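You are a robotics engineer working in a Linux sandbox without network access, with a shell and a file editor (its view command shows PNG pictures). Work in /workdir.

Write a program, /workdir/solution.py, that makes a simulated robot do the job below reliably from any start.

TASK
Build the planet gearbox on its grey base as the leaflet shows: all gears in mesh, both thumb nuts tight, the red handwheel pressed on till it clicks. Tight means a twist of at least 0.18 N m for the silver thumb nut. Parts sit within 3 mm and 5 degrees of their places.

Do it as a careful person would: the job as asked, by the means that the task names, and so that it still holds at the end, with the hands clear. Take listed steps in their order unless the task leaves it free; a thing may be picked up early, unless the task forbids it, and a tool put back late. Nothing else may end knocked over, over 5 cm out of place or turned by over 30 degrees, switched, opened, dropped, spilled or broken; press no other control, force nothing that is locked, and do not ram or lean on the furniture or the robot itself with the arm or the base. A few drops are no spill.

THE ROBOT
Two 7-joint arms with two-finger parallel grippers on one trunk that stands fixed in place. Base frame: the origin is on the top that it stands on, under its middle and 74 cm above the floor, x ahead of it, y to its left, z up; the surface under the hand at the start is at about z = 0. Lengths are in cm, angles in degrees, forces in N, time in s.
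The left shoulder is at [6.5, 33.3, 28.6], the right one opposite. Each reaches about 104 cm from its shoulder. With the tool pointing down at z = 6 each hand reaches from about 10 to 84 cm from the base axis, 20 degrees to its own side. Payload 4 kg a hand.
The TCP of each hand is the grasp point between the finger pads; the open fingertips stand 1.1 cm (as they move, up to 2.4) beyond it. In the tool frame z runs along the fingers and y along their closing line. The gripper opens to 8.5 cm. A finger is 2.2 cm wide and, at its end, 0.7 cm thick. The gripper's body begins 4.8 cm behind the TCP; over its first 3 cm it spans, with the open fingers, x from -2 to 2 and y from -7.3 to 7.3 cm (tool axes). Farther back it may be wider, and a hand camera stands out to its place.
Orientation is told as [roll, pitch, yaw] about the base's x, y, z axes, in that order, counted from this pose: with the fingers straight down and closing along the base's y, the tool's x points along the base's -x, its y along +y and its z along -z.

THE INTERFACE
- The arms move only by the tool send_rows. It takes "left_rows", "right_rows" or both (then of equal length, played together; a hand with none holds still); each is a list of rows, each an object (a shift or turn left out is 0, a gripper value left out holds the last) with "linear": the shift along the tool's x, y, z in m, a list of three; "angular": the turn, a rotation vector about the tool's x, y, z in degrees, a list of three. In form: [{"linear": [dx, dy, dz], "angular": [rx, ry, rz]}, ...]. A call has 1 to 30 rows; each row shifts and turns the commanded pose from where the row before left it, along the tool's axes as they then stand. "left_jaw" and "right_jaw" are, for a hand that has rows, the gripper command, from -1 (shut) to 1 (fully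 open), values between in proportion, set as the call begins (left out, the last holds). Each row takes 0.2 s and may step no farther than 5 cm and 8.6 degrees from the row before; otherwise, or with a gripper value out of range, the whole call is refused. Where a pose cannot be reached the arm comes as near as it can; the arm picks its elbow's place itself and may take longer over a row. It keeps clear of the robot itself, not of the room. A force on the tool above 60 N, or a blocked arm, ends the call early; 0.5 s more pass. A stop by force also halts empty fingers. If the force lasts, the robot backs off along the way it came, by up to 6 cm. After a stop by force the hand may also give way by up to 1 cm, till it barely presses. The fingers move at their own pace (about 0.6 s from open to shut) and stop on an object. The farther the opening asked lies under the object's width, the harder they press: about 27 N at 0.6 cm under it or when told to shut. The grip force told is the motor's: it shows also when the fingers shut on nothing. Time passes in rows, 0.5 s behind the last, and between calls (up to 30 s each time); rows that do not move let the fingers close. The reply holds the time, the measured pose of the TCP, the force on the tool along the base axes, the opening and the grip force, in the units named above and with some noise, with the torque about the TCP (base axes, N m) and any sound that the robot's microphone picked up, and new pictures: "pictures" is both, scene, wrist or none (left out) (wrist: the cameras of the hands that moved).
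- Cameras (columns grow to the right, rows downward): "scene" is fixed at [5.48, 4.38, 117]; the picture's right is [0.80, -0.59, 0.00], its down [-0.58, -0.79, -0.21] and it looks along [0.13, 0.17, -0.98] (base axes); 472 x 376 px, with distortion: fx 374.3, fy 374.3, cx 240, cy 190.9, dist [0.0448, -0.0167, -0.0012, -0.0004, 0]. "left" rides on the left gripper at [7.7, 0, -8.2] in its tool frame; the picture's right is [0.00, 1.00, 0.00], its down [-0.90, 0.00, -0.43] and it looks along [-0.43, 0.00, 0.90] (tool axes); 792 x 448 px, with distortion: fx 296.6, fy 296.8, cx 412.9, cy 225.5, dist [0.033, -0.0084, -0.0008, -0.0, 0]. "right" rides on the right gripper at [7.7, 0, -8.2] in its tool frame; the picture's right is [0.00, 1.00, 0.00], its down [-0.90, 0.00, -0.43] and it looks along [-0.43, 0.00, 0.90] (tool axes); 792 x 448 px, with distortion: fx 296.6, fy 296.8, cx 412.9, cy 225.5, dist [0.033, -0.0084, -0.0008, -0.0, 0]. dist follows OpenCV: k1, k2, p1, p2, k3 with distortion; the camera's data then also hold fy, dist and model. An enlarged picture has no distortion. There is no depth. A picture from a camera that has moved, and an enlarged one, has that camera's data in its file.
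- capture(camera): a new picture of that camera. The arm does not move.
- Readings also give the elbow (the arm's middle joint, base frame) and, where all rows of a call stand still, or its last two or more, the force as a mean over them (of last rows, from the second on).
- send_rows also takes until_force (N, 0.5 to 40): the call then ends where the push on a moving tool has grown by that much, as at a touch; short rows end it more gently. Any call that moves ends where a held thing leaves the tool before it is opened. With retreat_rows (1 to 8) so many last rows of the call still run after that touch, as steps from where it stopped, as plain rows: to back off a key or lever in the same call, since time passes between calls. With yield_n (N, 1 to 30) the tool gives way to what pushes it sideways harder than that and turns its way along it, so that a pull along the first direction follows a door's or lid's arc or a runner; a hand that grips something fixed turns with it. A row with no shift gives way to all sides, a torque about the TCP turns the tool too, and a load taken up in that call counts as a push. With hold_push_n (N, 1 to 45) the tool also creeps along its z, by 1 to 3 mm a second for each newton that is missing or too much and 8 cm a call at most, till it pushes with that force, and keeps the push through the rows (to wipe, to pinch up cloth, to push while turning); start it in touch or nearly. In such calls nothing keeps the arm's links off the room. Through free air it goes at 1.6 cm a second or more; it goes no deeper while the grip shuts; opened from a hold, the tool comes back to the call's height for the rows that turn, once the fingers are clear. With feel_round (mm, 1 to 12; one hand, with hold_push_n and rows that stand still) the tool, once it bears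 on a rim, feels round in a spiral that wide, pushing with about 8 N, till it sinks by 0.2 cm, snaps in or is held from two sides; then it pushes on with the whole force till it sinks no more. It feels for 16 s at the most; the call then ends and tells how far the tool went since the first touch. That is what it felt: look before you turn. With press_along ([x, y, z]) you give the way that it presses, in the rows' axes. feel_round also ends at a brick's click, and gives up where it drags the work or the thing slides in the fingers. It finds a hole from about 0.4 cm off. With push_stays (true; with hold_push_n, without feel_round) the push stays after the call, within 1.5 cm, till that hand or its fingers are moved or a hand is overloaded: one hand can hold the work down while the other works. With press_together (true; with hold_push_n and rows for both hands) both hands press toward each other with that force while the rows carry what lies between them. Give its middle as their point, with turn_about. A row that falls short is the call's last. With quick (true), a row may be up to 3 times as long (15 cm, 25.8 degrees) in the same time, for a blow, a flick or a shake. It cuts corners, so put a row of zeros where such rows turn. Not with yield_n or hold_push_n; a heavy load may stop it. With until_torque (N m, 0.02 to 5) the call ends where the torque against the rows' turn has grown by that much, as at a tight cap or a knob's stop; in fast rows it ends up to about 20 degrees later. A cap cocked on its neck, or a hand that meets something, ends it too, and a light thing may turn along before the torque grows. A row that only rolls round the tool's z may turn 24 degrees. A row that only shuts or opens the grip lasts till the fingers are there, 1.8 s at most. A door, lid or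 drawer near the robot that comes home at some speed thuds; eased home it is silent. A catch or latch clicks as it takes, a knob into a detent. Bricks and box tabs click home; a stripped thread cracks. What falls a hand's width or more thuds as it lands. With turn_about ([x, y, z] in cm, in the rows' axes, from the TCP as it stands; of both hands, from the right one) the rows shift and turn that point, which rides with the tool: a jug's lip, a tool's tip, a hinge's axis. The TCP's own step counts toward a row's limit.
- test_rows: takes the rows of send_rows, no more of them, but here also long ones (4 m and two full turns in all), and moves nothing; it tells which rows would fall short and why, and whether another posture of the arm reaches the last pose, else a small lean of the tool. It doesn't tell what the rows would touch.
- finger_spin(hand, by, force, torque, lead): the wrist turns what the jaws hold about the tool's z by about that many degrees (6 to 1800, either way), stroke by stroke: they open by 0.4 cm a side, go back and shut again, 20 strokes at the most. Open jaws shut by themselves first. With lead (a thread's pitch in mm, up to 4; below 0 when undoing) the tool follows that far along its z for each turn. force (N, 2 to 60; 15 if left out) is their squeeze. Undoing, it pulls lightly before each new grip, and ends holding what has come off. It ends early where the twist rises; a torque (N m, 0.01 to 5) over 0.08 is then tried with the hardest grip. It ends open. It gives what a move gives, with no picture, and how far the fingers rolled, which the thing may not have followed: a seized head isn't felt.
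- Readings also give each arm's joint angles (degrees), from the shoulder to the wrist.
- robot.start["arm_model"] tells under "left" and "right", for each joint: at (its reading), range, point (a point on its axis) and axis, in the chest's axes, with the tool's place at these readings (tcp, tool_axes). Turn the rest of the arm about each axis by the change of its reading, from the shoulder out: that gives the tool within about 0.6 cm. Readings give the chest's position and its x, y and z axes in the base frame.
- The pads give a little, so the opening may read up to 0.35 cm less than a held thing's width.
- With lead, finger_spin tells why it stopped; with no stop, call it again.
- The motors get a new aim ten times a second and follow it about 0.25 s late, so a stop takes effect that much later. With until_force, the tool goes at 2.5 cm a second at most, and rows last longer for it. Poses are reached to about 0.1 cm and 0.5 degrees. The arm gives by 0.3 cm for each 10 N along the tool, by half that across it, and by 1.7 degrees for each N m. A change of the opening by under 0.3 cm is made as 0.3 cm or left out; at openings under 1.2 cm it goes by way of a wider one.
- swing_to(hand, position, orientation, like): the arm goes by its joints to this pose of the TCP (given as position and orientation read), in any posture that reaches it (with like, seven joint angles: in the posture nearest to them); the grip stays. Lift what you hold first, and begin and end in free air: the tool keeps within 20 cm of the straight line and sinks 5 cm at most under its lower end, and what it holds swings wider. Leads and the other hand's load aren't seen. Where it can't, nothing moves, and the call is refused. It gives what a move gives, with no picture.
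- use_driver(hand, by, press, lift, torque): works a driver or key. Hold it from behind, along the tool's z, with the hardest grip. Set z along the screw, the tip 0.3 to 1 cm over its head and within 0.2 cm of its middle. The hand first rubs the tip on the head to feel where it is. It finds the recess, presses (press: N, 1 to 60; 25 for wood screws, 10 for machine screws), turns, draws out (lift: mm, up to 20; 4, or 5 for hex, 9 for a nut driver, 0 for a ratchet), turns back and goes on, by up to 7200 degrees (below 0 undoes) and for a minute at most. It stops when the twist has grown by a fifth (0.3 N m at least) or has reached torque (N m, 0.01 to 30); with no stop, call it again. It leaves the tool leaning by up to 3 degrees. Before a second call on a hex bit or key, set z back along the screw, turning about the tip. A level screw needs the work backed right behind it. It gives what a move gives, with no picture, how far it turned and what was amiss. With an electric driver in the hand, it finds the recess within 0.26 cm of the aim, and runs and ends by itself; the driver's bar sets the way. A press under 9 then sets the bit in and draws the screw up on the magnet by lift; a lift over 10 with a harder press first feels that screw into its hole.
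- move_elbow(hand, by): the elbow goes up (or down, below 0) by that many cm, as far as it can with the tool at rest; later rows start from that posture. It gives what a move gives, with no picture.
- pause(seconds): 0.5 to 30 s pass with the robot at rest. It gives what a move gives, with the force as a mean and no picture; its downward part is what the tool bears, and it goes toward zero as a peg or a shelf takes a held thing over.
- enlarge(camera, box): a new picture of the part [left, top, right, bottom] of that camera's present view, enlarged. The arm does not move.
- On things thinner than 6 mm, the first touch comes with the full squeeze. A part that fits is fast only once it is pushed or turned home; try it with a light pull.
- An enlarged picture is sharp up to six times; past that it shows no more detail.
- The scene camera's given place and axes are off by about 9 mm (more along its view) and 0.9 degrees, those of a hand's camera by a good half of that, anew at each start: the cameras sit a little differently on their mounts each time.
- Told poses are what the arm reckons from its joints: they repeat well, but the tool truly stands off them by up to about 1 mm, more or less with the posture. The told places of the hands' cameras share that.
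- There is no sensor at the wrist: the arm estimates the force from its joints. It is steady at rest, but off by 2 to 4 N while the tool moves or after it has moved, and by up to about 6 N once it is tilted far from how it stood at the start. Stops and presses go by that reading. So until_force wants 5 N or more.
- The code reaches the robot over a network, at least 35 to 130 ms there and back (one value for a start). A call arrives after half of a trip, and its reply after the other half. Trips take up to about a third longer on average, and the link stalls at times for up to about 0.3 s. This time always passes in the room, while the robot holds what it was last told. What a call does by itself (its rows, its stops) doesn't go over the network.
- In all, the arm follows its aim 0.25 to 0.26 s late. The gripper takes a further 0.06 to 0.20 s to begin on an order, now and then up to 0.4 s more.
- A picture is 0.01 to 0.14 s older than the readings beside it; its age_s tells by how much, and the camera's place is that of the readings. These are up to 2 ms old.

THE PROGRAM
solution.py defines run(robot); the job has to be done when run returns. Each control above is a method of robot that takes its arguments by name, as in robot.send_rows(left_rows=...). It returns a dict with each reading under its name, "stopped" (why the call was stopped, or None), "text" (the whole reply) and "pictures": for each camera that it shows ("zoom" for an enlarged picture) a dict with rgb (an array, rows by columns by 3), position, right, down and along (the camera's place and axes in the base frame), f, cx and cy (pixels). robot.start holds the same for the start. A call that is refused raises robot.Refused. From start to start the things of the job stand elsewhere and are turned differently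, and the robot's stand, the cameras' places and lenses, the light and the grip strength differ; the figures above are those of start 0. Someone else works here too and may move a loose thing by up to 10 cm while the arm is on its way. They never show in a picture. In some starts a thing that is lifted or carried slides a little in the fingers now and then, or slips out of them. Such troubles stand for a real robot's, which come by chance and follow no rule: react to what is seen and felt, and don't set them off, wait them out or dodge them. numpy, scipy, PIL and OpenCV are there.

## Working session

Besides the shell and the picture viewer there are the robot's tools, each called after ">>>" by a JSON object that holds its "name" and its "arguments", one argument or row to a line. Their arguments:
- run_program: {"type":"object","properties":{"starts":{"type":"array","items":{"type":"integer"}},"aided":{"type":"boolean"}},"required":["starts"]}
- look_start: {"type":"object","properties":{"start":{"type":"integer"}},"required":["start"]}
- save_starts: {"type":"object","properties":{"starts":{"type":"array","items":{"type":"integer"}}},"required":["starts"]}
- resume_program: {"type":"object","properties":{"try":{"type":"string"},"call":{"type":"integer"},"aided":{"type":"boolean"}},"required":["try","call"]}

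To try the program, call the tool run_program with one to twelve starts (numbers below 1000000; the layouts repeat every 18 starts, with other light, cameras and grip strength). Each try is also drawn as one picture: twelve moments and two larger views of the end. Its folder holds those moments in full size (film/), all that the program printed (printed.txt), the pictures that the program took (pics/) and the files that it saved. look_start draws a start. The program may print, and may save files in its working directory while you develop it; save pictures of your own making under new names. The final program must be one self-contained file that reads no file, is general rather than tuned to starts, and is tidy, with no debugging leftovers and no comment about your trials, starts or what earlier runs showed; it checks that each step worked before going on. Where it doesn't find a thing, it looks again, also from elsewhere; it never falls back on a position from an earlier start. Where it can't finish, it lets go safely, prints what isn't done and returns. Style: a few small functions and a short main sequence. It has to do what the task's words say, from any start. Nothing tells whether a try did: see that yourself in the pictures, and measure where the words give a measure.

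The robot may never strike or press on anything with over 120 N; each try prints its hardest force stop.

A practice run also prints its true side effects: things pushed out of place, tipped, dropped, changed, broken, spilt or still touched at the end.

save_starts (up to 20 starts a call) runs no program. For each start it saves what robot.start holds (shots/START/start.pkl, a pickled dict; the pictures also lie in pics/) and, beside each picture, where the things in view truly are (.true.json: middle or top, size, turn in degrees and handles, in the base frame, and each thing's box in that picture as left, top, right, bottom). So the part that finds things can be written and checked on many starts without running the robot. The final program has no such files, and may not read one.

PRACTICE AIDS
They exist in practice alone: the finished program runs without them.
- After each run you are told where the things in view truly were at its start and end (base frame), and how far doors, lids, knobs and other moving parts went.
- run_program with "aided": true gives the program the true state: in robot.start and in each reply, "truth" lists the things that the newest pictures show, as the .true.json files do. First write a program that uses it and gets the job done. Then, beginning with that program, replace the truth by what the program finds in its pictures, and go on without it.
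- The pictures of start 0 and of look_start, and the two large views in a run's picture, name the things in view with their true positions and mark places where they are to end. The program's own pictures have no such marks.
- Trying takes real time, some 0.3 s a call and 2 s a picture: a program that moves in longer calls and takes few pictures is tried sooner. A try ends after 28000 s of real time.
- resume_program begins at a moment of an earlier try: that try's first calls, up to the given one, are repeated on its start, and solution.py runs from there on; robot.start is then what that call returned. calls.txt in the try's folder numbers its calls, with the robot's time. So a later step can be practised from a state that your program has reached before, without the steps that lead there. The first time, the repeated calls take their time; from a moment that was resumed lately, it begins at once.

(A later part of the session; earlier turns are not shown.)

View /tmp/a.png

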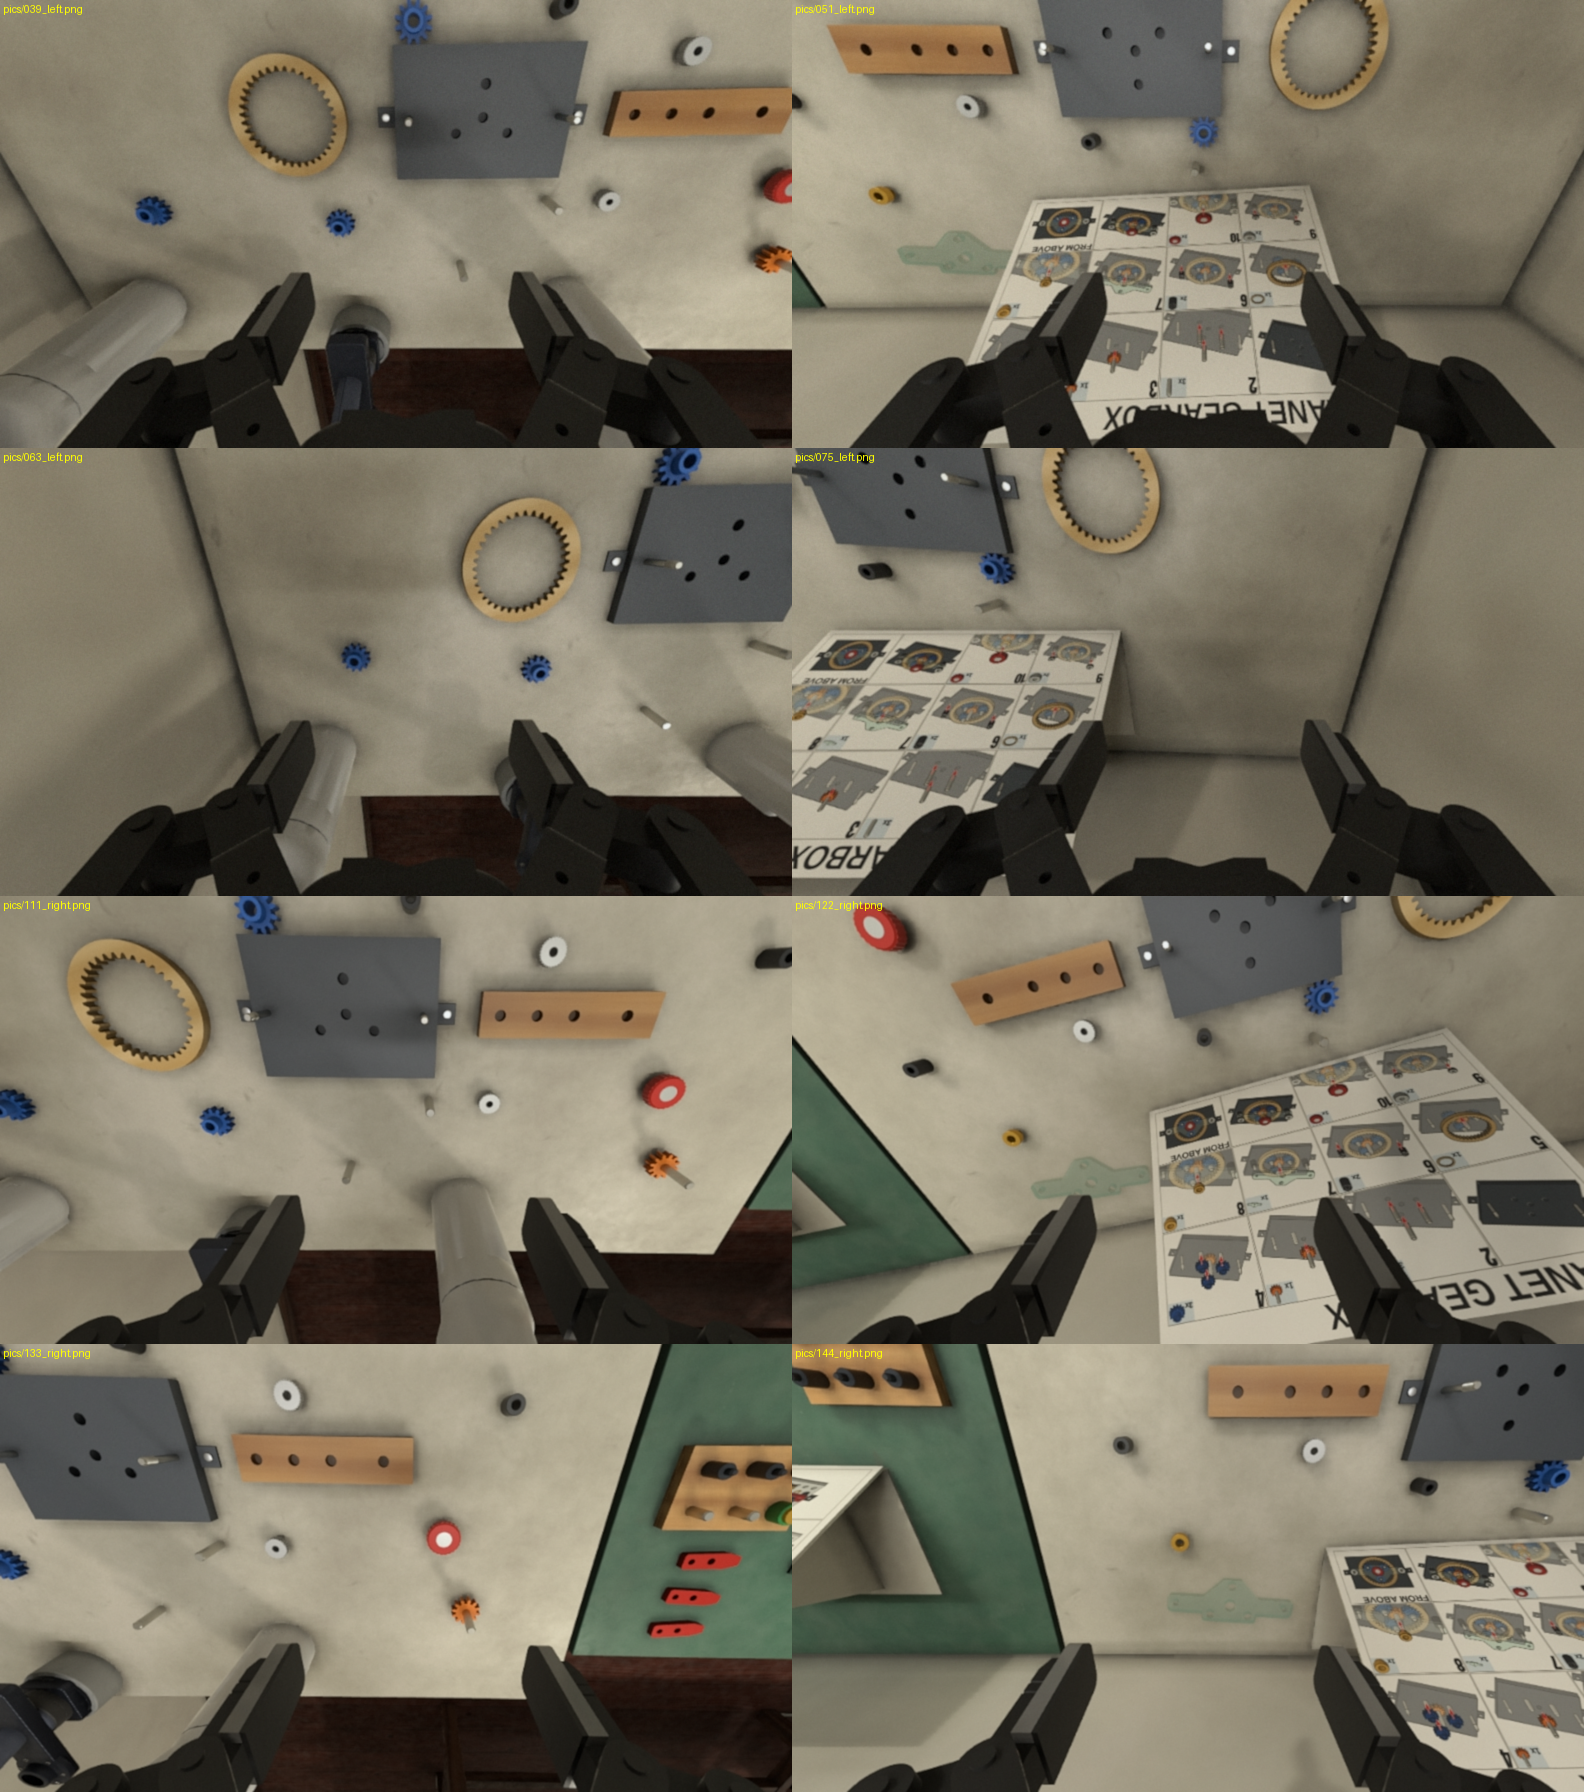

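```bash
cd /workdir && ls -la . src dev runs && cat mk.sh && cat src/a_shapes.py
```

```text
.:
total 76
drwxr-xr-x  9 agent agent  4096 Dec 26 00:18 .
drwxr-xr-x 22 root  root   4096 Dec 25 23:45 ..
drwxr-xr-x  2 agent agent  4096 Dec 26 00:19 __pycache__
drwxr-xr-x  2 agent agent  4096 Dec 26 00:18 dev
-rwxr-xr-x  1 agent agent   187 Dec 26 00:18 mk.sh
drwxr-xr-x  2 agent agent  4096 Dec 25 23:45 pics
drwxr-xr-x  9 agent agent  4096 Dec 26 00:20 runs
drwxr-xr-x 20 agent agent  4096 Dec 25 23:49 shots
-rw-r--r--  1 agent agent 28793 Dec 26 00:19 solution.py
drwxr-xr-x  2 agent agent  4096 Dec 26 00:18 src
drwxr-xr-x  3 agent agent  4096 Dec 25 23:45 start0
-rw-r--r--  1 agent agent   871 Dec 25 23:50 sum.py

dev:
total 60
drwxr-xr-x 2 agent agent 4096 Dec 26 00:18 .
drwxr-xr-x 9 agent agent 4096 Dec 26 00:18 ..
-rw-r--r-- 1 agent agent 1982 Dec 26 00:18 dbg.py
-rw-r--r-- 1 agent agent 1251 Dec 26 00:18 dv.py
-rw-r--r-- 1 agent agent 4186 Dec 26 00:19 e1.py
-rw-r--r-- 1 agent agent 3391 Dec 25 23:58 lib0.py
-rw-r--r-- 1 agent agent  665 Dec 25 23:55 mont.py
-rw-r--r-- 1 agent agent  560 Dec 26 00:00 t1.py
-rw-r--r-- 1 agent agent 1413 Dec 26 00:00 t2.py
-rw-r--r-- 1 agent agent 2025 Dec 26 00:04 t3.py
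-rw-r--r-- 1 agent agent  988 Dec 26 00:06 t4.py
-rw-r--r-- 1 agent agent  353 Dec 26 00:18 t5.py
-rw-r--r-- 1 agent agent 3780 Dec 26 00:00 vis0.py
-rw-r--r-- 1 agent agent  288 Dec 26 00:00 x1.npy

runs:
total 36
drwxr-xr-x 9 agent agent 4096 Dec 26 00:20 .
drwxr-xr-x 9 agent agent 4096 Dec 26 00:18 ..
drwxr-xr-x 4 agent agent 4096 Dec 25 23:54 002_start1
drwxr-xr-x 4 agent agent 4096 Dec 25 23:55 003_start1
drwxr-xr-x 4 agent agent 4096 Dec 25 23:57 004_start1
drwxr-xr-x 4 agent agent 4096 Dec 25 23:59 005_start1
drwxr-xr-x 4 agent agent 4096 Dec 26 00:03 006_start1
drwxr-xr-x 4 agent agent 4096 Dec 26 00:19 007_start11
drwxr-xr-x 4 agent agent 4096 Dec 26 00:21 008_start11

src:
total 32
drwxr-xr-x 2 agent agent 4096 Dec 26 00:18 .
drwxr-xr-x 9 agent agent 4096 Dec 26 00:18 ..
-rw-r--r-- 1 agent agent 7376 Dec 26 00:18 a_shapes.py
-rw-r--r-- 1 agent agent 8115 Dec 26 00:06 b_vision.py
-rw-r--r-- 1 agent agent 7134 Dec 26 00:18 c_arm.py
#!/bin/bash
# builds solution.py: the sources, then any development files given
cd /workdir; cat src/[a-z]_*.py "$@" > solution.py; python3 -m py_compile solution.py && wc -l solution.py
"""Builds the planet gearbox on its grey base, in the order of the leaflet.

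Lengths are in cm and angles in degrees; a pose is a 4 x 4 matrix. Things are found by
laying the edges of their shapes over enlarged pictures of the hand cameras.
"""
from dataclasses import dataclass
from itertools import product

import cv2
import numpy as np
from numpy.linalg import inv, norm
from scipy.optimize import least_squares
from scipy.spatial.transform import Rotation


class Trouble(Exception):
    """A step did not work out."""


# ---------------------------------------------------------------- poses

def frame(at=(0, 0, 0), turn=(0, 0, 0)):
    pose = np.eye(4)
    pose[:3, :3] = Rotation.from_rotvec(np.asarray(turn, float), degrees=True).as_matrix()
    pose[:3, 3] = at
    return pose


def spin(angle):
    return frame(turn=(0, 0, angle))


def up(height):
    return frame((0, 0, height))


def apply(pose, points):
    return np.asarray(points, float) @ pose[:3, :3].T + pose[:3, 3]


def turn_of(pose):
    return Rotation.from_matrix(pose[:3, :3]).as_rotvec(degrees=True)


def bearing(vector):
    return np.degrees(np.arctan2(vector[1], vector[0]))


def lean_of(pose):
    return np.degrees(np.arccos(np.clip(pose[2, 2], -1, 1)))


def wrap(angle, period=360):
    return (angle + period / 2) % period - period / 2


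def polar(radius, angle):
    return np.stack([radius * np.cos(np.radians(angle)), radius * np.sin(np.radians(angle))], -1)


def unit(vectors):
    return vectors / (norm(vectors, axis=-1, keepdims=True) + 1e-12)


# ---------------------------------------------------------------- shapes

def circle(radius, centre=(0, 0)):
    return polar(radius, np.arange(0, 360, 7.5)) + centre


def box(x0, x1, y0, y1):
    return np.array([(x0, y0), (x1, y0), (x1, y1), (x0, y1)], float)


def toothed(count, flank):
    """The outline of a gear; flank holds (radius, half width) from a tooth's root to its tip."""
    radius, half = np.array(flank).T
    side = np.degrees(np.arcsin(half / radius))
    angles = np.r_[-side, side[::-1]] + np.arange(count)[:, None] * 360 / count
    return polar(np.r_[radius, radius[::-1]], angles).reshape(-1, 2)


def along_outline(outline, step):
    """Evenly spaced points of a closed outline, and its direction at each."""
    sides = np.roll(outline, -1, 0) - outline
    ends = np.cumsum(norm(sides, axis=1))
    way = np.arange(step / 2, ends[-1], step)
    k = np.searchsorted(ends, way)
    return outline[k] + sides[k] - unit(sides[k]) * (ends[k] - way)[:, None], unit(sides[k])


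def at_height(points, z):
    return np.c_[points, np.full(len(points), z)]


class Solid:
    """A stack of prisms, each given as (its top, outline, outlines of holes or islands...)."""

    def __init__(self, bottom, *layers, step=0.14):
        self.levels = np.array([bottom] + [layer[0] for layer in layers], float)
        self.outlines = [layer[1:] for layer in layers]
        self.step = step
        self.radius = max(norm(o, axis=1).max() for group in self.outlines for o in group)
        self.middle = np.array([0, 0, (self.levels[0] + self.levels[-1]) / 2])
        self.size = np.hypot(self.radius, self.middle[2] - bottom)
        self.cell = self.radius / 250
        self.filled = np.zeros((len(layers) + 2, 512, 512), np.uint8)
        for mask, group in zip(self.filled[1:], self.outlines):
            cv2.fillPoly(mask, [np.int32(np.round(16 * (o / self.cell + 256))) for o in group], 1, shift=4)
        self.core = np.array([cv2.erode(mask, np.ones((3, 3))) for mask in self.filled])
        self.rims, self.rim_ways = map(np.vstack, zip(*self.open_rims()))

    def prisms(self):
        return [(z0, z1, o) for z0, z1, group in zip(self.levels, self.levels[1:], self.outlines) for o in group]

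    def holds(self, points, masks):
        column, row = np.moveaxis(np.clip(points[..., :2] / self.cell + 256.5, 0, 511).astype(int), -1, 0)
        return masks[np.searchsorted(self.levels, points[..., 2]), row, column] > 0

    def open_rims(self):
        for z0, z1, outline in self.prisms():
            points, ways = along_outline(outline, self.step)
            across = ways[:, ::-1] * [1, -1] * max(0.03, 1.6 * self.cell)
            if self.holds(at_height(points - across, (z0 + z1) / 2), self.filled).mean() < 0.5:
                across = -across
            for z, beyond in ((z0, z0 - 0.01), (z1, z1 + 0.01)):
                bare = ~self.holds(at_height(points - across, beyond), self.filled)
                yield at_height(points, z)[bare], at_height(ways, 0)[bare]

    def edges(self, eye):
        """Points and directions of the rims, and of the upright edges that bound it as seen from eye."""
        points = [self.rims]
        for z0, z1, outline in self.prisms():
            sides, sight = np.roll(outline, -1, 0) - outline, eye[:2] - outline
            facing = sides[:, 0] * sight[:, 1] > sides[:, 1] * sight[:, 0]
            corners = outline[facing != np.roll(facing, 1)]
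            step = self.step * norm(eye) / max(norm(eye[:2]), 0.1)
            points += [at_height(corners, z) for z in np.arange(z0 + step, z1 - step / 2, step)]
        points = np.vstack(points)
        return points, np.vstack([self.rim_ways, np.tile([0, 0, 1], (len(points) - len(self.rims), 1))])

    def hides(self, points, eye):
        rays = unit(eye - points)
        near = np.maximum(0, ((self.middle - points) * rays).sum(1) - self.size)
        depths = near[:, None] + np.geomspace(0.12, 2 * self.size, 36)
        return self.holds(points[:, None] + rays[:, None] * depths[..., None], self.core).any(1)


GEAR = toothed(12, [(1.42, 0.185), (1.70, 0.215), (1.88, 0.175), (2.05, 0.09)])
RING_TEETH = toothed(36, [(5.20, 0.305), (5.72, 0.135)])
AXLE_SEATS = polar(3.6, np.array([0, 120, 240]))
STUD_SEATS = np.array([(0, -8.8), (0, 8.8)])
HALF_PLATE = np.array([(-3, 4.1), (-2.9, 4.32), (-2.7, 4.4), (-1.75, 4.42), (-1.6, 4.6), (-1.6, 9.3), (-1.5, 9.7),
                       (-1.2, 10), (-0.8, 10.1), (0.8, 10.1), (1.2, 10), (1.5, 9.7), (1.6, 9.3), (1.6, 4.5),
                       (1.7, 4.2), (4.6, 1.6), (4.75, 1.35), (4.8, 1.05)])
PLATE_OUTLINE = np.vstack([HALF_PLATE, HALF_PLATE[::-1] * [1, -1]])
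BASE = Solid(-1.6, (-1, box(-7.5, 7.5, -10.5, 10.5)),
             (0, box(-7.5, 7.5, -10.5, 10.5), circle(0.6), *[circle(0.6, c) for c in AXLE_SEATS]),
             (4.55, *[circle(0.39, c) for c in STUD_SEATS]), (4.7, *[circle(0.3, c) for c in STUD_SEATS]), step=0.3)
SHAPES = dict(
    axle=Solid(0, (0.2, circle(0.45)), (4.4, circle(0.6)), (4.6, circle(0.45)), step=0.1),
    sun=Solid(0, (0.2, circle(0.45)), (1, circle(0.6)), (2.2, GEAR), (6.3, circle(0.6)), (6.5, circle(0.45))),
    planet=Solid(0, (1.2, GEAR, circle(0.64)), (2.4, circle(1.04), circle(0.64))),
    ring=Solid(0, (1.4, circle(6.9), RING_TEETH), step=0.2),
    spacer=Solid(0, (2.5, circle(1), circle(0.46)), step=0.1),
    plate=Solid(0, (0.9, PLATE_OUTLINE, circle(0.92), *[circle(0.64, c) for c in AXLE_SEATS],
                    *[circle(0.45, c) for c in STUD_SEATS]), step=0.25),
    bush=Solid(0, (0.9, circle(0.88), circle(0.63)), (1.7, circle(1.3), circle(0.63)), step=0.1),
    nut=Solid(0, (0.6, circle(0.9), circle(0.43)), (1.7, circle(1.38), circle(0.43)), step=0.1),
    wheel=Solid(0, (1, circle(1.05), circle(0.62)), (2.15, circle(2.17)), (2.38, circle(1.95)), (2.4, circle(1))),
)
```

```bash
cd /workdir && cat src/b_vision.py && cat src/c_arm.py
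```

```text
# ---------------------------------------------------------------- pictures

class View:
    """An enlarged picture, the pose of its camera, and the things that may hide others in it."""

    def __init__(self, picture, mount_error, screens=()):
        self.rgb, self.focus = picture["rgb"], picture["f"]
        self.centre = np.array([picture["cx"], picture["cy"]])
        self.told = camera_pose(picture)
        self.pose = self.told @ mount_error
        self.screens = list(screens)
        self.limit = np.array(self.rgb.shape[1::-1]) - 1
        logs = np.log(cv2.GaussianBlur(self.rgb.astype(np.float32), (0, 0), 0.9) + 20)
        self.tones = np.dstack([logs.mean(2), 1.5 * (logs[..., 0] - logs[..., 1]), logs[..., 2] - logs[..., 1]])
        self.maps = {}

    def pixels(self, points, camera=None):
        seen = apply(inv(self.pose if camera is None else camera), points)
        return self.centre + self.focus * seen[..., :2] / np.maximum(seen[..., 2:], 0.1)

    def ground(self, pixel, height=0.0):
        ray = self.pose[:3, :3] @ np.r_[(pixel - self.centre) / self.focus, 1]
        return self.pose[:3, 3] + ray * (height - self.pose[2, 3]) / min(ray[2], -0.01)

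    def scale(self, point):
        """Pixels to a cm at a point."""
        return self.focus / max(apply(inv(self.pose), point)[2], 0.1)

    def shows(self, points, margin=4):
        pixels = self.pixels(points)
        shown = ((pixels > margin) & (pixels < self.limit - margin)).all(1)
        for solid, pose in self.screens:
            back = inv(pose)
            shown[shown] = ~solid.hides(apply(back, points[shown]), apply(back, self.pose[:3, 3]))
        return shown

    def edges_of(self, solid, pose):
        """The solid's edge points that are in sight (own frame), their pixels, and their normals in the picture."""
        eye = apply(inv(pose), self.pose[:3, 3])
        points, ways = solid.edges(eye)
        shown = ~solid.hides(points, eye)
        shown[shown] = self.shows(apply(pose, points[shown]))
        points, ways = points[shown], ways[shown]
        pixels = self.pixels(apply(pose, points))
        return points, pixels, unit(self.pixels(apply(pose, points + 0.01 * ways)) - pixels)[:, ::-1] * [1, -1]

    def nearest_edges(self, pixels, normals, reach):
        """How far along each normal the picture has an edge, and how clear that is (0 to 1)."""
        steps = np.arange(-reach - 2, reach + 3)
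        profile = 0
        for aside in (-1.5, 0, 1.5):
            at = np.float32((pixels + aside * normals[:, ::-1] * [1, -1])[:, None] + steps[:, None] * normals[:, None])
            profile += cv2.remap(self.tones, at[..., 0], at[..., 1], cv2.INTER_CUBIC, None, cv2.BORDER_REPLICATE) / 3
        slope = norm(profile[:, 2:] - profile[:, :-2], axis=2) / 2
        before, here, after = slope[:, :-2], slope[:, 1:-1], slope[:, 2:]
        merit = ((here >= before) & (here >= after)) * np.sqrt(here) * np.exp(-0.5 * (steps[2:-2] / reach) ** 2)
        best = np.arange(len(pixels)), merit.argmax(1)
        fine = (before - after)[best] / np.minimum(2 * (before - 2 * here + after)[best], -1e-6)
        clear = np.clip((here[best] - 0.005) / 0.012, 0, 1) * (merit[best] > 0)
        return steps[2:-2][best[1]] + np.clip(fine, -0.5, 0.5), clear

    def edge_maps(self, spread):
        """For eight directions: how clearly an edge runs across that direction within spread pixels."""
        if spread not in self.maps:
            dx, dy = (cv2.Sobel(self.tones, -1, *order, scale=1 / 8) for order in ((1, 0), (0, 1)))
            cos2, sin2 = (cv2.GaussianBlur(a.sum(2), (0, 0), 1.2) for a in (dx * dx - dy * dy, 2 * dx * dy))
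            power = np.hypot(cos2, sin2) + 1e-12
            clear = np.clip((np.sqrt(power) - 0.004) / 0.012, 0, 1)
            disc = cv2.getStructuringElement(cv2.MORPH_ELLIPSE, (2 * spread + 1,) * 2)
            maps = [clear * np.maximum((c * cos2 + s * sin2) / power, 0) ** 2 for c, s in polar(1, np.arange(8) * 45)]
            self.maps[spread] = np.array([cv2.blur(cv2.dilate(np.float32(m), disc), (spread + 1 | 1,) * 2) for m in maps])
        return self.maps[spread]

    def agreement(self, solid, pose, shifts, tolerance):
        """The share of the solid's edges that the picture bears out, for each shift of the pose."""
        _, pixels, normals = self.edges_of(solid, pose)
        if len(pixels) < 12:
            return np.zeros(len(shifts))
        some = np.unique(np.linspace(0, len(pixels) - 1, 160).astype(int))
        middle = apply(pose, solid.middle)
        maps = self.edge_maps(int(np.ceil(tolerance * self.scale(middle) / 2) * 2))
        moved = pixels[some] + (self.pixels(middle + shifts) - self.pixels(middle))[:, None]
        column, row = np.clip(moved + 0.5, 0, self.limit).astype(int).T
        return maps[np.round(bearing(normals[some].T) / 22.5).astype(int)[:, None] % 8, row, column].mean(0)


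def camera_pose(picture):
    axes = Rotation.from_matrix(np.c_[picture["right"], picture["down"], picture["along"]])
    return frame(picture["position"], axes.as_rotvec(degrees=True))


def grid(reach, step, axes=((1, 0, 0), (0, 1, 0))):
    ticks = np.arange(-round(reach / step), round(reach / step) + 1) * step
    return np.array(list(product(ticks, repeat=len(axes)))) @ np.array(axes, float)


def likely_poses(views, solid, poses, shifts, tolerance, count):
    """The few poses, each at its best shift, that agree most with the pictures."""
    found = []
    for pose in poses:
        scores = sum(view.agreement(solid, pose, shifts, tolerance) for view in views)
        found.append((scores.max(), frame(shifts[scores.argmax()]) @ pose))
    return [pose for _, pose in sorted(found, key=lambda pair: -pair[0])[:count]]


def fit_edges(views, solid, model, leeway, reaches):
    """Fits the numbers of model(numbers) -> (pose, camera mount error or None); leeway is how far each may stray.

    Returns them with the share of the solid's edges that the pictures bear out.
    """
    numbers, stiffness, share = np.zeros(len(leeway)), np.diag(1 / np.square(leeway)), 0.0

    def misfit(values):
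        pose, error = model(values)
        return np.concatenate([((view.pixels(apply(pose, points), None if error is None else view.told @ error)
                                 - goals) * normals).sum(1) / slack for view, points, goals, normals, slack, _ in matches])

    for reach in reaches:
        pose, error = model(numbers)
        matches = []
        for view in views:
            view.pose = view.pose if error is None else view.told @ error
            points, pixels, normals = view.edges_of(solid, pose)
            if len(points) < 12:
                return numbers, 0.0
            span = max(3, round(reach * view.scale(apply(pose, solid.middle))))
            offsets, clear = view.nearest_edges(pixels, normals, span)
            matches.append((view, points, pixels + offsets[:, None] * normals, normals, max(1, span / 4), clear))
        clear, miss = np.concatenate([match[-1] for match in matches]), misfit(numbers)
        slopes = np.array([(misfit(numbers + nudge) - miss) / 1e-3 for nudge in 1e-3 * np.eye(len(numbers))]).T
        change = np.zeros(len(numbers))
        for power in (1, 1, 1, 2, 2, 2):
            weighted = slopes.T * clear / (1 + (miss + slopes @ change) ** 2) ** power
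            change = -np.linalg.solve(weighted @ slopes + stiffness, weighted @ miss + stiffness @ numbers)
        numbers = numbers + change
        share = np.mean(clear * (abs(miss + slopes @ change) < 1.5))
    return numbers, share


def refine(views, solid, pose, leeway, axes=np.eye(4), reaches=(0.25, 0.15, 0.1, 0.06, 0.04)):
    """The pose that fits best, and its score. leeway: shifts along and turns about the axes, then its own spin."""
    pivot = axes.copy()
    pivot[:3, 3] = apply(pose, solid.middle)

    def model(numbers):
        return pivot @ frame(numbers[:3], numbers[3:6]) @ inv(pivot) @ pose @ spin(numbers[6]), None

    numbers, score = fit_edges(views, solid, model, np.maximum(leeway, 1e-4), reaches)
    return model(numbers)[0], score


# ---------------------------------------------------------------- the arms

DOWN = frame(turn=(180, 0, 0))
OPEN = 8.5
TRAVEL_HEIGHT = 13


def tool_pose(at, heading, tilt=0):
    """Fingers down, the camera on the side of heading; tilt swings the fingers away from that side."""
    return frame(at) @ spin(heading) @ frame(turn=(0, tilt, 0)) @ DOWN


def fingertip(gap):
    """How far the fingertips stand beyond the TCP."""
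    return np.sqrt(5.75 ** 2 - (gap / 2 - 0.55) ** 2) - 3.3


def hand_boxes(gap):
    """The room that the hand takes, as (low corner, high corner) in the tool frame; y stands for both sides."""
    tip, pad = fingertip(gap), gap / 2
    return np.array([[(-1.1, pad, tip - 1.2), (1.1, pad + 0.8, tip)], [(-1.2, pad, tip - 3.8), (1.2, pad + 1.5, tip - 1.2)],
                     [(-2, pad, -4.8), (2, pad + 3.5, tip - 3.8)], [(-2, 0, -7.8), (2, 7.3, -4.8)],
                     [(-5.5, 0, -36), (5.5, 7.3, -7.8)], [(2, 0, -14), (10.5, 3.5, -6.5)]])


def clearance(tool, gap, obstacles):
    """The least distance from the hand to the obstacle points; its bulky rear has to keep a cm more."""
    points = apply(inv(tool), obstacles)
    points = points[(abs(points - [0, 0, -15]) < [16, 13, 24]).all(1)]
    points[:, 1] = abs(points[:, 1])
    boxes = hand_boxes(gap)
    outside = np.maximum(boxes[:, :1] - points, points - boxes[:, 1:])
    distances = norm(np.maximum(outside, 0), axis=2) + np.minimum(outside.max(2), 0)
    return (distances.min(1, initial=5) - [0, 0, 0.2, 0.5, 1, 1]).min()


def fingers_solid(gap):
    tip, pad = fingertip(gap), max(gap / 2, 0.05)
    return Solid(-8, *[(z, box(-x, x, pad, pad + y), box(-x, x, -pad - y, -pad))
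                       for z, x, y in ((tip - 3.8, 2, 5), (tip - 1.2, 1.15, 1.5), (tip + 0.05, 1.15, 0.9))], step=2)


def between(start, goal, roll, share):
    """A pose on the straight way from start to goal, on which the tool rolls by the given angle."""
    rest = turn_of(inv(start) @ goal @ spin(-roll))
    pose = start @ frame(turn=rest * share) @ spin(roll * share)
    pose[:3, 3] += (goal - start)[:3, 3] * share
    return pose


class Hand:
    def __init__(self, robot, name, readings):
        self.robot, self.name, self.readings = robot, name, readings
        model = robot.start["arm_model"][name]
        joints = np.array(model["point"] + [model["tcp"]]) + robot.start["chest position"]
        self.shoulder = np.r_[joints[0, :2], joints[1, 2]]
        self.links = norm(joints[[3, 5, 7]] - joints[[1, 3, 5]], axis=1)
        self.side = np.sign(model["axis"][0][2])
        self.lens = robot.start["pictures"][name]
        self.mount = inv(self.pose) @ camera_pose(self.lens)
        self.mount_error = np.eye(4)
        self.base = None

    def read(self, what):
        return np.array(self.readings[f"{self.name}_{what}"], float)

    @property
    def pose(self):
        turn = Rotation.from_euler("xyz", self.read("orientation"), degrees=True).as_rotvec(degrees=True)
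        return frame(self.read("position"), turn) @ DOWN @ spin(180)

    @property
    def gap(self):
        return float(self.read("finger_gap"))

    def call(self, control, **arguments):
        reply = getattr(self.robot, control)(**arguments)
        self.readings.update(reply)
        return reply

    def posture(self, tool):
        """The joint angles for a tool pose with the elbow straight up, or None if it is out of reach."""
        upper, fore, last = self.links
        wrist = apply(tool, (0, 0, -last)) - self.shoulder
        span, out = norm(wrist), norm(wrist[:2])
        if out < 12 or not upper - fore < span < upper + fore:
            return None
        bend = np.degrees(np.arccos((span ** 2 - upper ** 2 - fore ** 2) / (2 * upper * fore)))
        stoop = bearing((wrist[2], out)) - bearing(polar(fore, bend) + (upper, 0))
        rest = inv(spin(bearing(wrist)) @ frame(turn=(0, stoop + bend, 0))) @ tool
        twist, nod, roll = bearing(rest[:2, 2]), lean_of(rest), wrap(bearing(rest[2, :2] * [1, -1]))
        if not (22 < bend < 141 and 12 < nod < 112 and abs(twist) < 120 and abs(roll) < 160 and abs(bearing(wrist)) < 125):
            return None
        return np.array([bearing(wrist), stoop, 0, bend, -twist, nod, -roll]) * np.tile([self.side, 1], 4)[:7]

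    def roll_to(self, start, goal, angles):
        """The roll from start to goal that keeps the wrist within its range; angles are the joints at start."""
        turn = Rotation.from_matrix((inv(start) @ goal)[:3, :3]).as_quat()
        ahead = self.posture(goal)
        guess = 0 if ahead is None else -self.side * (ahead - angles) @ [1, 0, 0.6, 0, 0.6, 0, 1]
        return guess + wrap(2 * bearing((turn[3], turn[2])) - guess)

    def send(self, rows, **options):
        if "gap" in options:
            options[f"{self.name}_jaw"] = float(np.clip(2 * options.pop("gap") / OPEN - 1, -1, 1))
        return self.call("send_rows", **{f"{self.name}_rows": rows}, **options)

    def follow(self, poses, **options):
        """Goes through the poses, a row to each."""
        steps = [inv(a) @ b for a, b in zip([self.pose] + poses, poses)]
        rows = [dict(linear=(step[:3, 3] / 100).tolist(), angular=turn_of(step).tolist()) for step in steps]
        for first in range(0, len(rows), 28):
            reply = self.send(rows[first:first + 28] + [{}] * 2, **options)
            if reply["stopped"]:
                break
        return reply

    def move(self, goal, step=3.0, roll=None, **options):
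        """Goes straight to a pose, at most step cm to a row."""
        start = self.pose
        roll = self.roll_to(start, goal, self.read("joint angles")) if roll is None else roll
        turn = abs(roll) + norm(turn_of(inv(start) @ goal @ spin(-roll)))
        count = int(max(norm((goal - start)[:3, 3]) / step, turn / 8)) + 1
        return self.follow([between(start, goal, roll, (k + 1) / count) for k in range(count)], **options)

    def swing(self, goal):
        """Goes to a pose by the joints, and ends with the elbow straight up."""
        turn = Rotation.from_matrix((goal @ spin(180) @ DOWN)[:3, :3]).as_euler("xyz", degrees=True)
        self.call("swing_to", hand=self.name, position=goal[:3, 3].tolist(), orientation=turn.tolist(),
                  like=self.posture(goal).tolist())

    def set_gap(self, gap):
        return self.send([{}] * 3, gap=gap)

    def look(self, point, size, screens=()):
        """An enlarged picture that shows about size cm round a point."""
        self.call("pause", seconds=0.5)
        seen = apply(inv(self.pose @ self.mount @ self.mount_error), point)
        limit = np.array(self.lens["rgb"].shape[1::-1])
        half = np.clip(size / 2 * self.lens["f"] / seen[2], limit[1] / 12, limit[1] / 2.2) * limit / limit[1]
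        centre = np.clip(self.lens["f"] * seen[:2] / seen[2] + (self.lens["cx"], self.lens["cy"]), half, limit - half)
        reply = self.call("enlarge", camera=self.name, box=np.r_[centre - half, centre + half].astype(int).tolist())
        return View(reply["pictures"]["zoom"], self.mount_error, [(fingers_solid(self.gap), self.pose), *screens])
```

```bash
cd /workdir && cat dev/dbg.py dev/e1.py dev/dv.py dev/mont.py
```

```text
# ---- development only
import pickle as _pk, time as _tm, sys as _sys
np.set_printoptions(suppress=True, precision=2, linewidth=200)
_LOG = open('log.txt', 'w', buffering=1)
_N = [0, 0]
def log(*a):
    print(*a, file=_LOG)
_look, _call = Hand.look, Hand.call
def _look2(self, point, size, screens=()):
    v = _look(self, point, size, screens)
    _N[0] += 1
    v.id = _N[0]
    pic = dict(self.readings['pictures']['zoom'])
    pic['rgb'] = cv2.imencode('.png', pic['rgb'][..., ::-1])[1]
    names = {id(s): k for k, s in SHAPES.items()}; names[id(BASE)] = 'base'
    _pk.dump(dict(pic=pic, err=self.mount_error, tool=self.pose, gap=self.gap, hand=self.name, point=np.array(point), size=size, base=self.base,
                  screens=[(names.get(id(s)), p) for s, p in screens], who=_sys._getframe(1).f_code.co_name), open(f'v{_N[0]:03d}.pkl', 'wb'))
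    log(f'  look v{_N[0]:03d}', self.name, _sys._getframe(1).f_code.co_name, np.array(point), size)
    return v
def _call2(self, control, **a):
    r = _call(self, control, **a)
    _N[1] += 1
    if control not in ('enlarge', 'pause', 'test_rows', 'capture') or (control == 'pause' and a['seconds'] != 0.5):
        n = self.name
        opts = {k: (np.round(v, 2).tolist() if not isinstance(v, str) else v) for k, v in a.items() if not k.endswith('_rows') and k not in ('hand', 'like', 'position', 'orientation')}
        known = ('t', 'stopped', 'text', 'pictures', 'truth')
        extra = {k: v for k, v in r.items() if k not in known and not k.startswith(('left_', 'right_', 'chest', 'left joints', 'right joints'))}
        log(f'    #{_N[1]} {r["t"]} {n[0]} {control[:5]}{len(a.get(n+"_rows", []))}', opts or '', r[n + '_position'], r[n + '_orientation'], 'F', r.get(n + '_mean force', r[n + '_wrist_force']), 'g', r[n + '_finger_gap'], r[n + '_grip_force'],
            'j', np.round(r[n + '_joint angles']).astype(int).tolist(), r['stopped'] or '', extra or '')
    return r
Hand.look, Hand.call = _look2, _call2


def find_base(view):
    """The pose of the base in a wide view, or None: it is the dark patch that its edges fit."""
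    grey = cv2.medianBlur(view.rgb[..., 1], 15)
    depth = cv2.distanceTransform(np.pad(np.uint8(grey < 0.68 * np.percentile(grey, 75)), 1), cv2.DIST_L2, 5)[1:-1, 1:-1]
    for _ in range(4):
        _, radius, _, pixel = cv2.minMaxLoc(depth)
        cv2.circle(depth, pixel, int(2 * radius) + 1, 0, -1)
        guesses = [frame(view.ground(pixel, BASE_HEIGHT)) @ spin(angle) for angle in range(0, 360, 3)]
        fits = [refine([view], BASE, guess, (2, 2, 2, 1, 1, 0, 5), reaches=(0.6, 0.4, 0.3, 0.2, 0.1))
                for guess in likely_poses([view], BASE, guesses, grid(5, 0.3), 0.25, 6)]
        pose, score = max(fits, key=lambda fit: fit[1])
        log('base', pose[:3, 3], turn_of(pose), [round(f[1], 2) for f in fits])
        if score > 0.6:
            return frame(view.ground(view.pixels(pose[:3, 3]), BASE_HEIGHT)) @ spin(bearing(pose[:, 0]))
    return None


BASE_HEIGHT = 1.6


def calibrate(hand, base):
    centre = base[:3, 3]
    heading = bearing(centre - hand.shoulder)
    views = []
    for turn, tilt, aside, height in ((-130, 0, 0, 15), (-65, 20, 2, 13), (0, 0, -3, 14), (65, -20, 3, 13), (130, 0, 0, 12), (40, 0, 0, 10)):
        pose = tool_pose(centre, heading + turn, tilt) @ frame((0, aside, -height))
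        hand.move(pose)
        views.append(hand.look(centre, 17))
    seen = []
    for view in views:
        guess = likely_poses([view], BASE, [base @ up(z) for z in (-1, -0.5, 0, 0.5, 1)], grid(3, 0.2), 0.2, 1)[0]
        seen.append(refine([view], BASE, guess, (2, 2, 2, 2, 2, 0, 3), reaches=(0.6, 0.4, 0.3, 0.2, 0.1)))
        log('seen', seen[-1][0][:3, 3], turn_of(seen[-1][0]), seen[-1][1])
    corners = at_height(box(-7, 7, -10, 10), 0)
    def model(n):
        return base @ frame(n[:3], n[3:6]), frame(n[6:9], n[9:])
    def misfit(n):
        pose, error = model(n)
        return np.r_[np.concatenate([(view.pixels(apply(pose, corners), view.told @ error) - view.pixels(apply(s, corners))).ravel() for view, (s, _) in zip(views, seen)]), n / leeway]
    leeway = np.array([3, 3, 0.03, 0.03, 0.03, 3, 0.8, 0.8, 0.8, 0.8, 0.8, 0.8])
    first = least_squares(misfit, np.zeros(12), loss='soft_l1').x
    n, score = fit_edges(views, BASE, lambda n: model(n + first), leeway, (0.15, 0.1, 0.05, 0.05))
    hand.base, hand.mount_error = model(n + first)
    log('CAL', hand.name, hand.base[:3, 3], turn_of(hand.base), (n + first)[6:], first[6:], score)
    for view in views:
        log('   mount', (inv(hand.pose) @ view.told)[:3, 3] if view is views[-1] else '', refine([view], BASE, hand.base, (1, 1, 0, 0, 0, 0, 0), reaches=(0.1, 0.05))[0][:3, 3] - hand.base[:3, 3])


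def run(robot):
    readings = dict(robot.start)
    left, right = hands = [Hand(robot, name, readings) for name in ("left", "right")]
    for hand in hands:
        hand.move(up(38 - hand.pose[2, 3]) @ hand.pose)
        at = (36, hand.pose[1, 3], 38)
        hand.swing(tool_pose(at, 0))
    base = find_base(left.look((30, left.pose[1, 3] - 10, 0), 42))
    x, y = base[:2, 3]
    parks = dict(left=tool_pose((26, y + 42, 42), 0), right=tool_pose((26, min(y - 42, -50), 42), -30))
    for hand in hands:
        hand.move(parks[hand.name])
    for hand in hands:
        s = -hand.side
        hand.move(tool_pose((x - 3, y + 3 * s, 30), bearing(base[:3, 3] - hand.shoulder)))
        calibrate(hand, base)
        hand.move(up(18) @ hand.pose)
        for dy in (8, 36):
            az = bearing(np.array([x, y + s * dy, 0]) - hand.shoulder)
            for at, heading in (((x - 4, y + s * dy, 30), 0), ((x + 12, y + s * dy, 34), 180)):
                heading = az + np.clip(wrap(heading - az), -150, 150)
                hand.move(tool_pose(at, heading))
                hand.call('capture', camera=hand.name)
                cam = hand.pose @ hand.mount
                for u, v in product((-0.38, 0.38), (-0.52, -0.1)):
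                    ray = cam[:3, :3] @ [u, v, 1]
                    p = cam[:3, 3] - ray * cam[2, 3] / ray[2]
                    hand.look(p, 0.48 * apply(inv(cam), p)[2])
        hand.move(parks[hand.name])
import sys,pickle,glob,time,json,os
_src=''.join(open(f).read() for f in sorted(glob.glob('/workdir/src/[a-z]_*.py')))
exec(compile(_src,'sol','exec'))
from PIL import Image
np.set_printoptions(suppress=True,precision=2,linewidth=170)
def draw(v,items,s=1,text=''):
    im=cv2.resize(np.clip(v.rgb*1.25,0,255).astype(np.uint8),None,fx=s,fy=s,interpolation=cv2.INTER_AREA if s<1 else cv2.INTER_CUBIC)
    for solid,pose in items:
        for u in v.edges_of(solid,pose)[1]:
            cv2.circle(im,(int(round((u[0]+.5)*s-.5)),int(round((u[1]+.5)*s-.5))),1 if s>=1 else 0,(0,255,0),-1)
    cv2.putText(im,text,(3,14),0,.5,(255,255,0)); return im
def tile(ims,cols,out='/tmp/a.png'):
    h=max(i.shape[0] for i in ims);w=max(i.shape[1] for i in ims); W=np.zeros((h*((len(ims)+cols-1)//cols),w*cols,3),np.uint8)
    for k,i in enumerate(ims): W[k//cols*h:k//cols*h+i.shape[0],k%cols*w:k%cols*w+i.shape[1]]=i
    Image.fromarray(W).save(out)
def load(f,err=None):
    d=pickle.load(open(f,'rb')); pic=dict(d['pic']); pic['rgb']=cv2.imdecode(pic['rgb'],1)[...,::-1].copy()
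    sc=[(BASE if n=='base' else SHAPES[n],p) for n,p in d['screens'] if n]
    v=View(pic,d['err'] if err is None else err,[(fingers_solid(d['gap']),d['tool'])]+sc); v.d=d; return v
import sys
from PIL import Image, ImageDraw
def mont(fs,cols,out,rot=0,scale=1,label=True):
    ims=[Image.open(f).convert('RGB').rotate(rot) for f in fs]
    ims=[i.resize((int(i.width*scale),int(i.height*scale)),Image.LANCZOS) for i in ims]
    w=max(i.width for i in ims);h=max(i.height for i in ims)
    W=Image.new('RGB',(w*cols,h*((len(ims)+cols-1)//cols)))
    for i,m in enumerate(ims):
        if label: ImageDraw.Draw(m).text((3,3),'/'.join(fs[i].split('/')[-2:]),fill=(255,255,0))
        W.paste(m,((i%cols)*w,(i//cols)*h))
    W.save(out)
if __name__=='__main__':
    mont(sys.argv[5:],int(sys.argv[2]),sys.argv[1],int(sys.argv[3]),float(sys.argv[4]))
```

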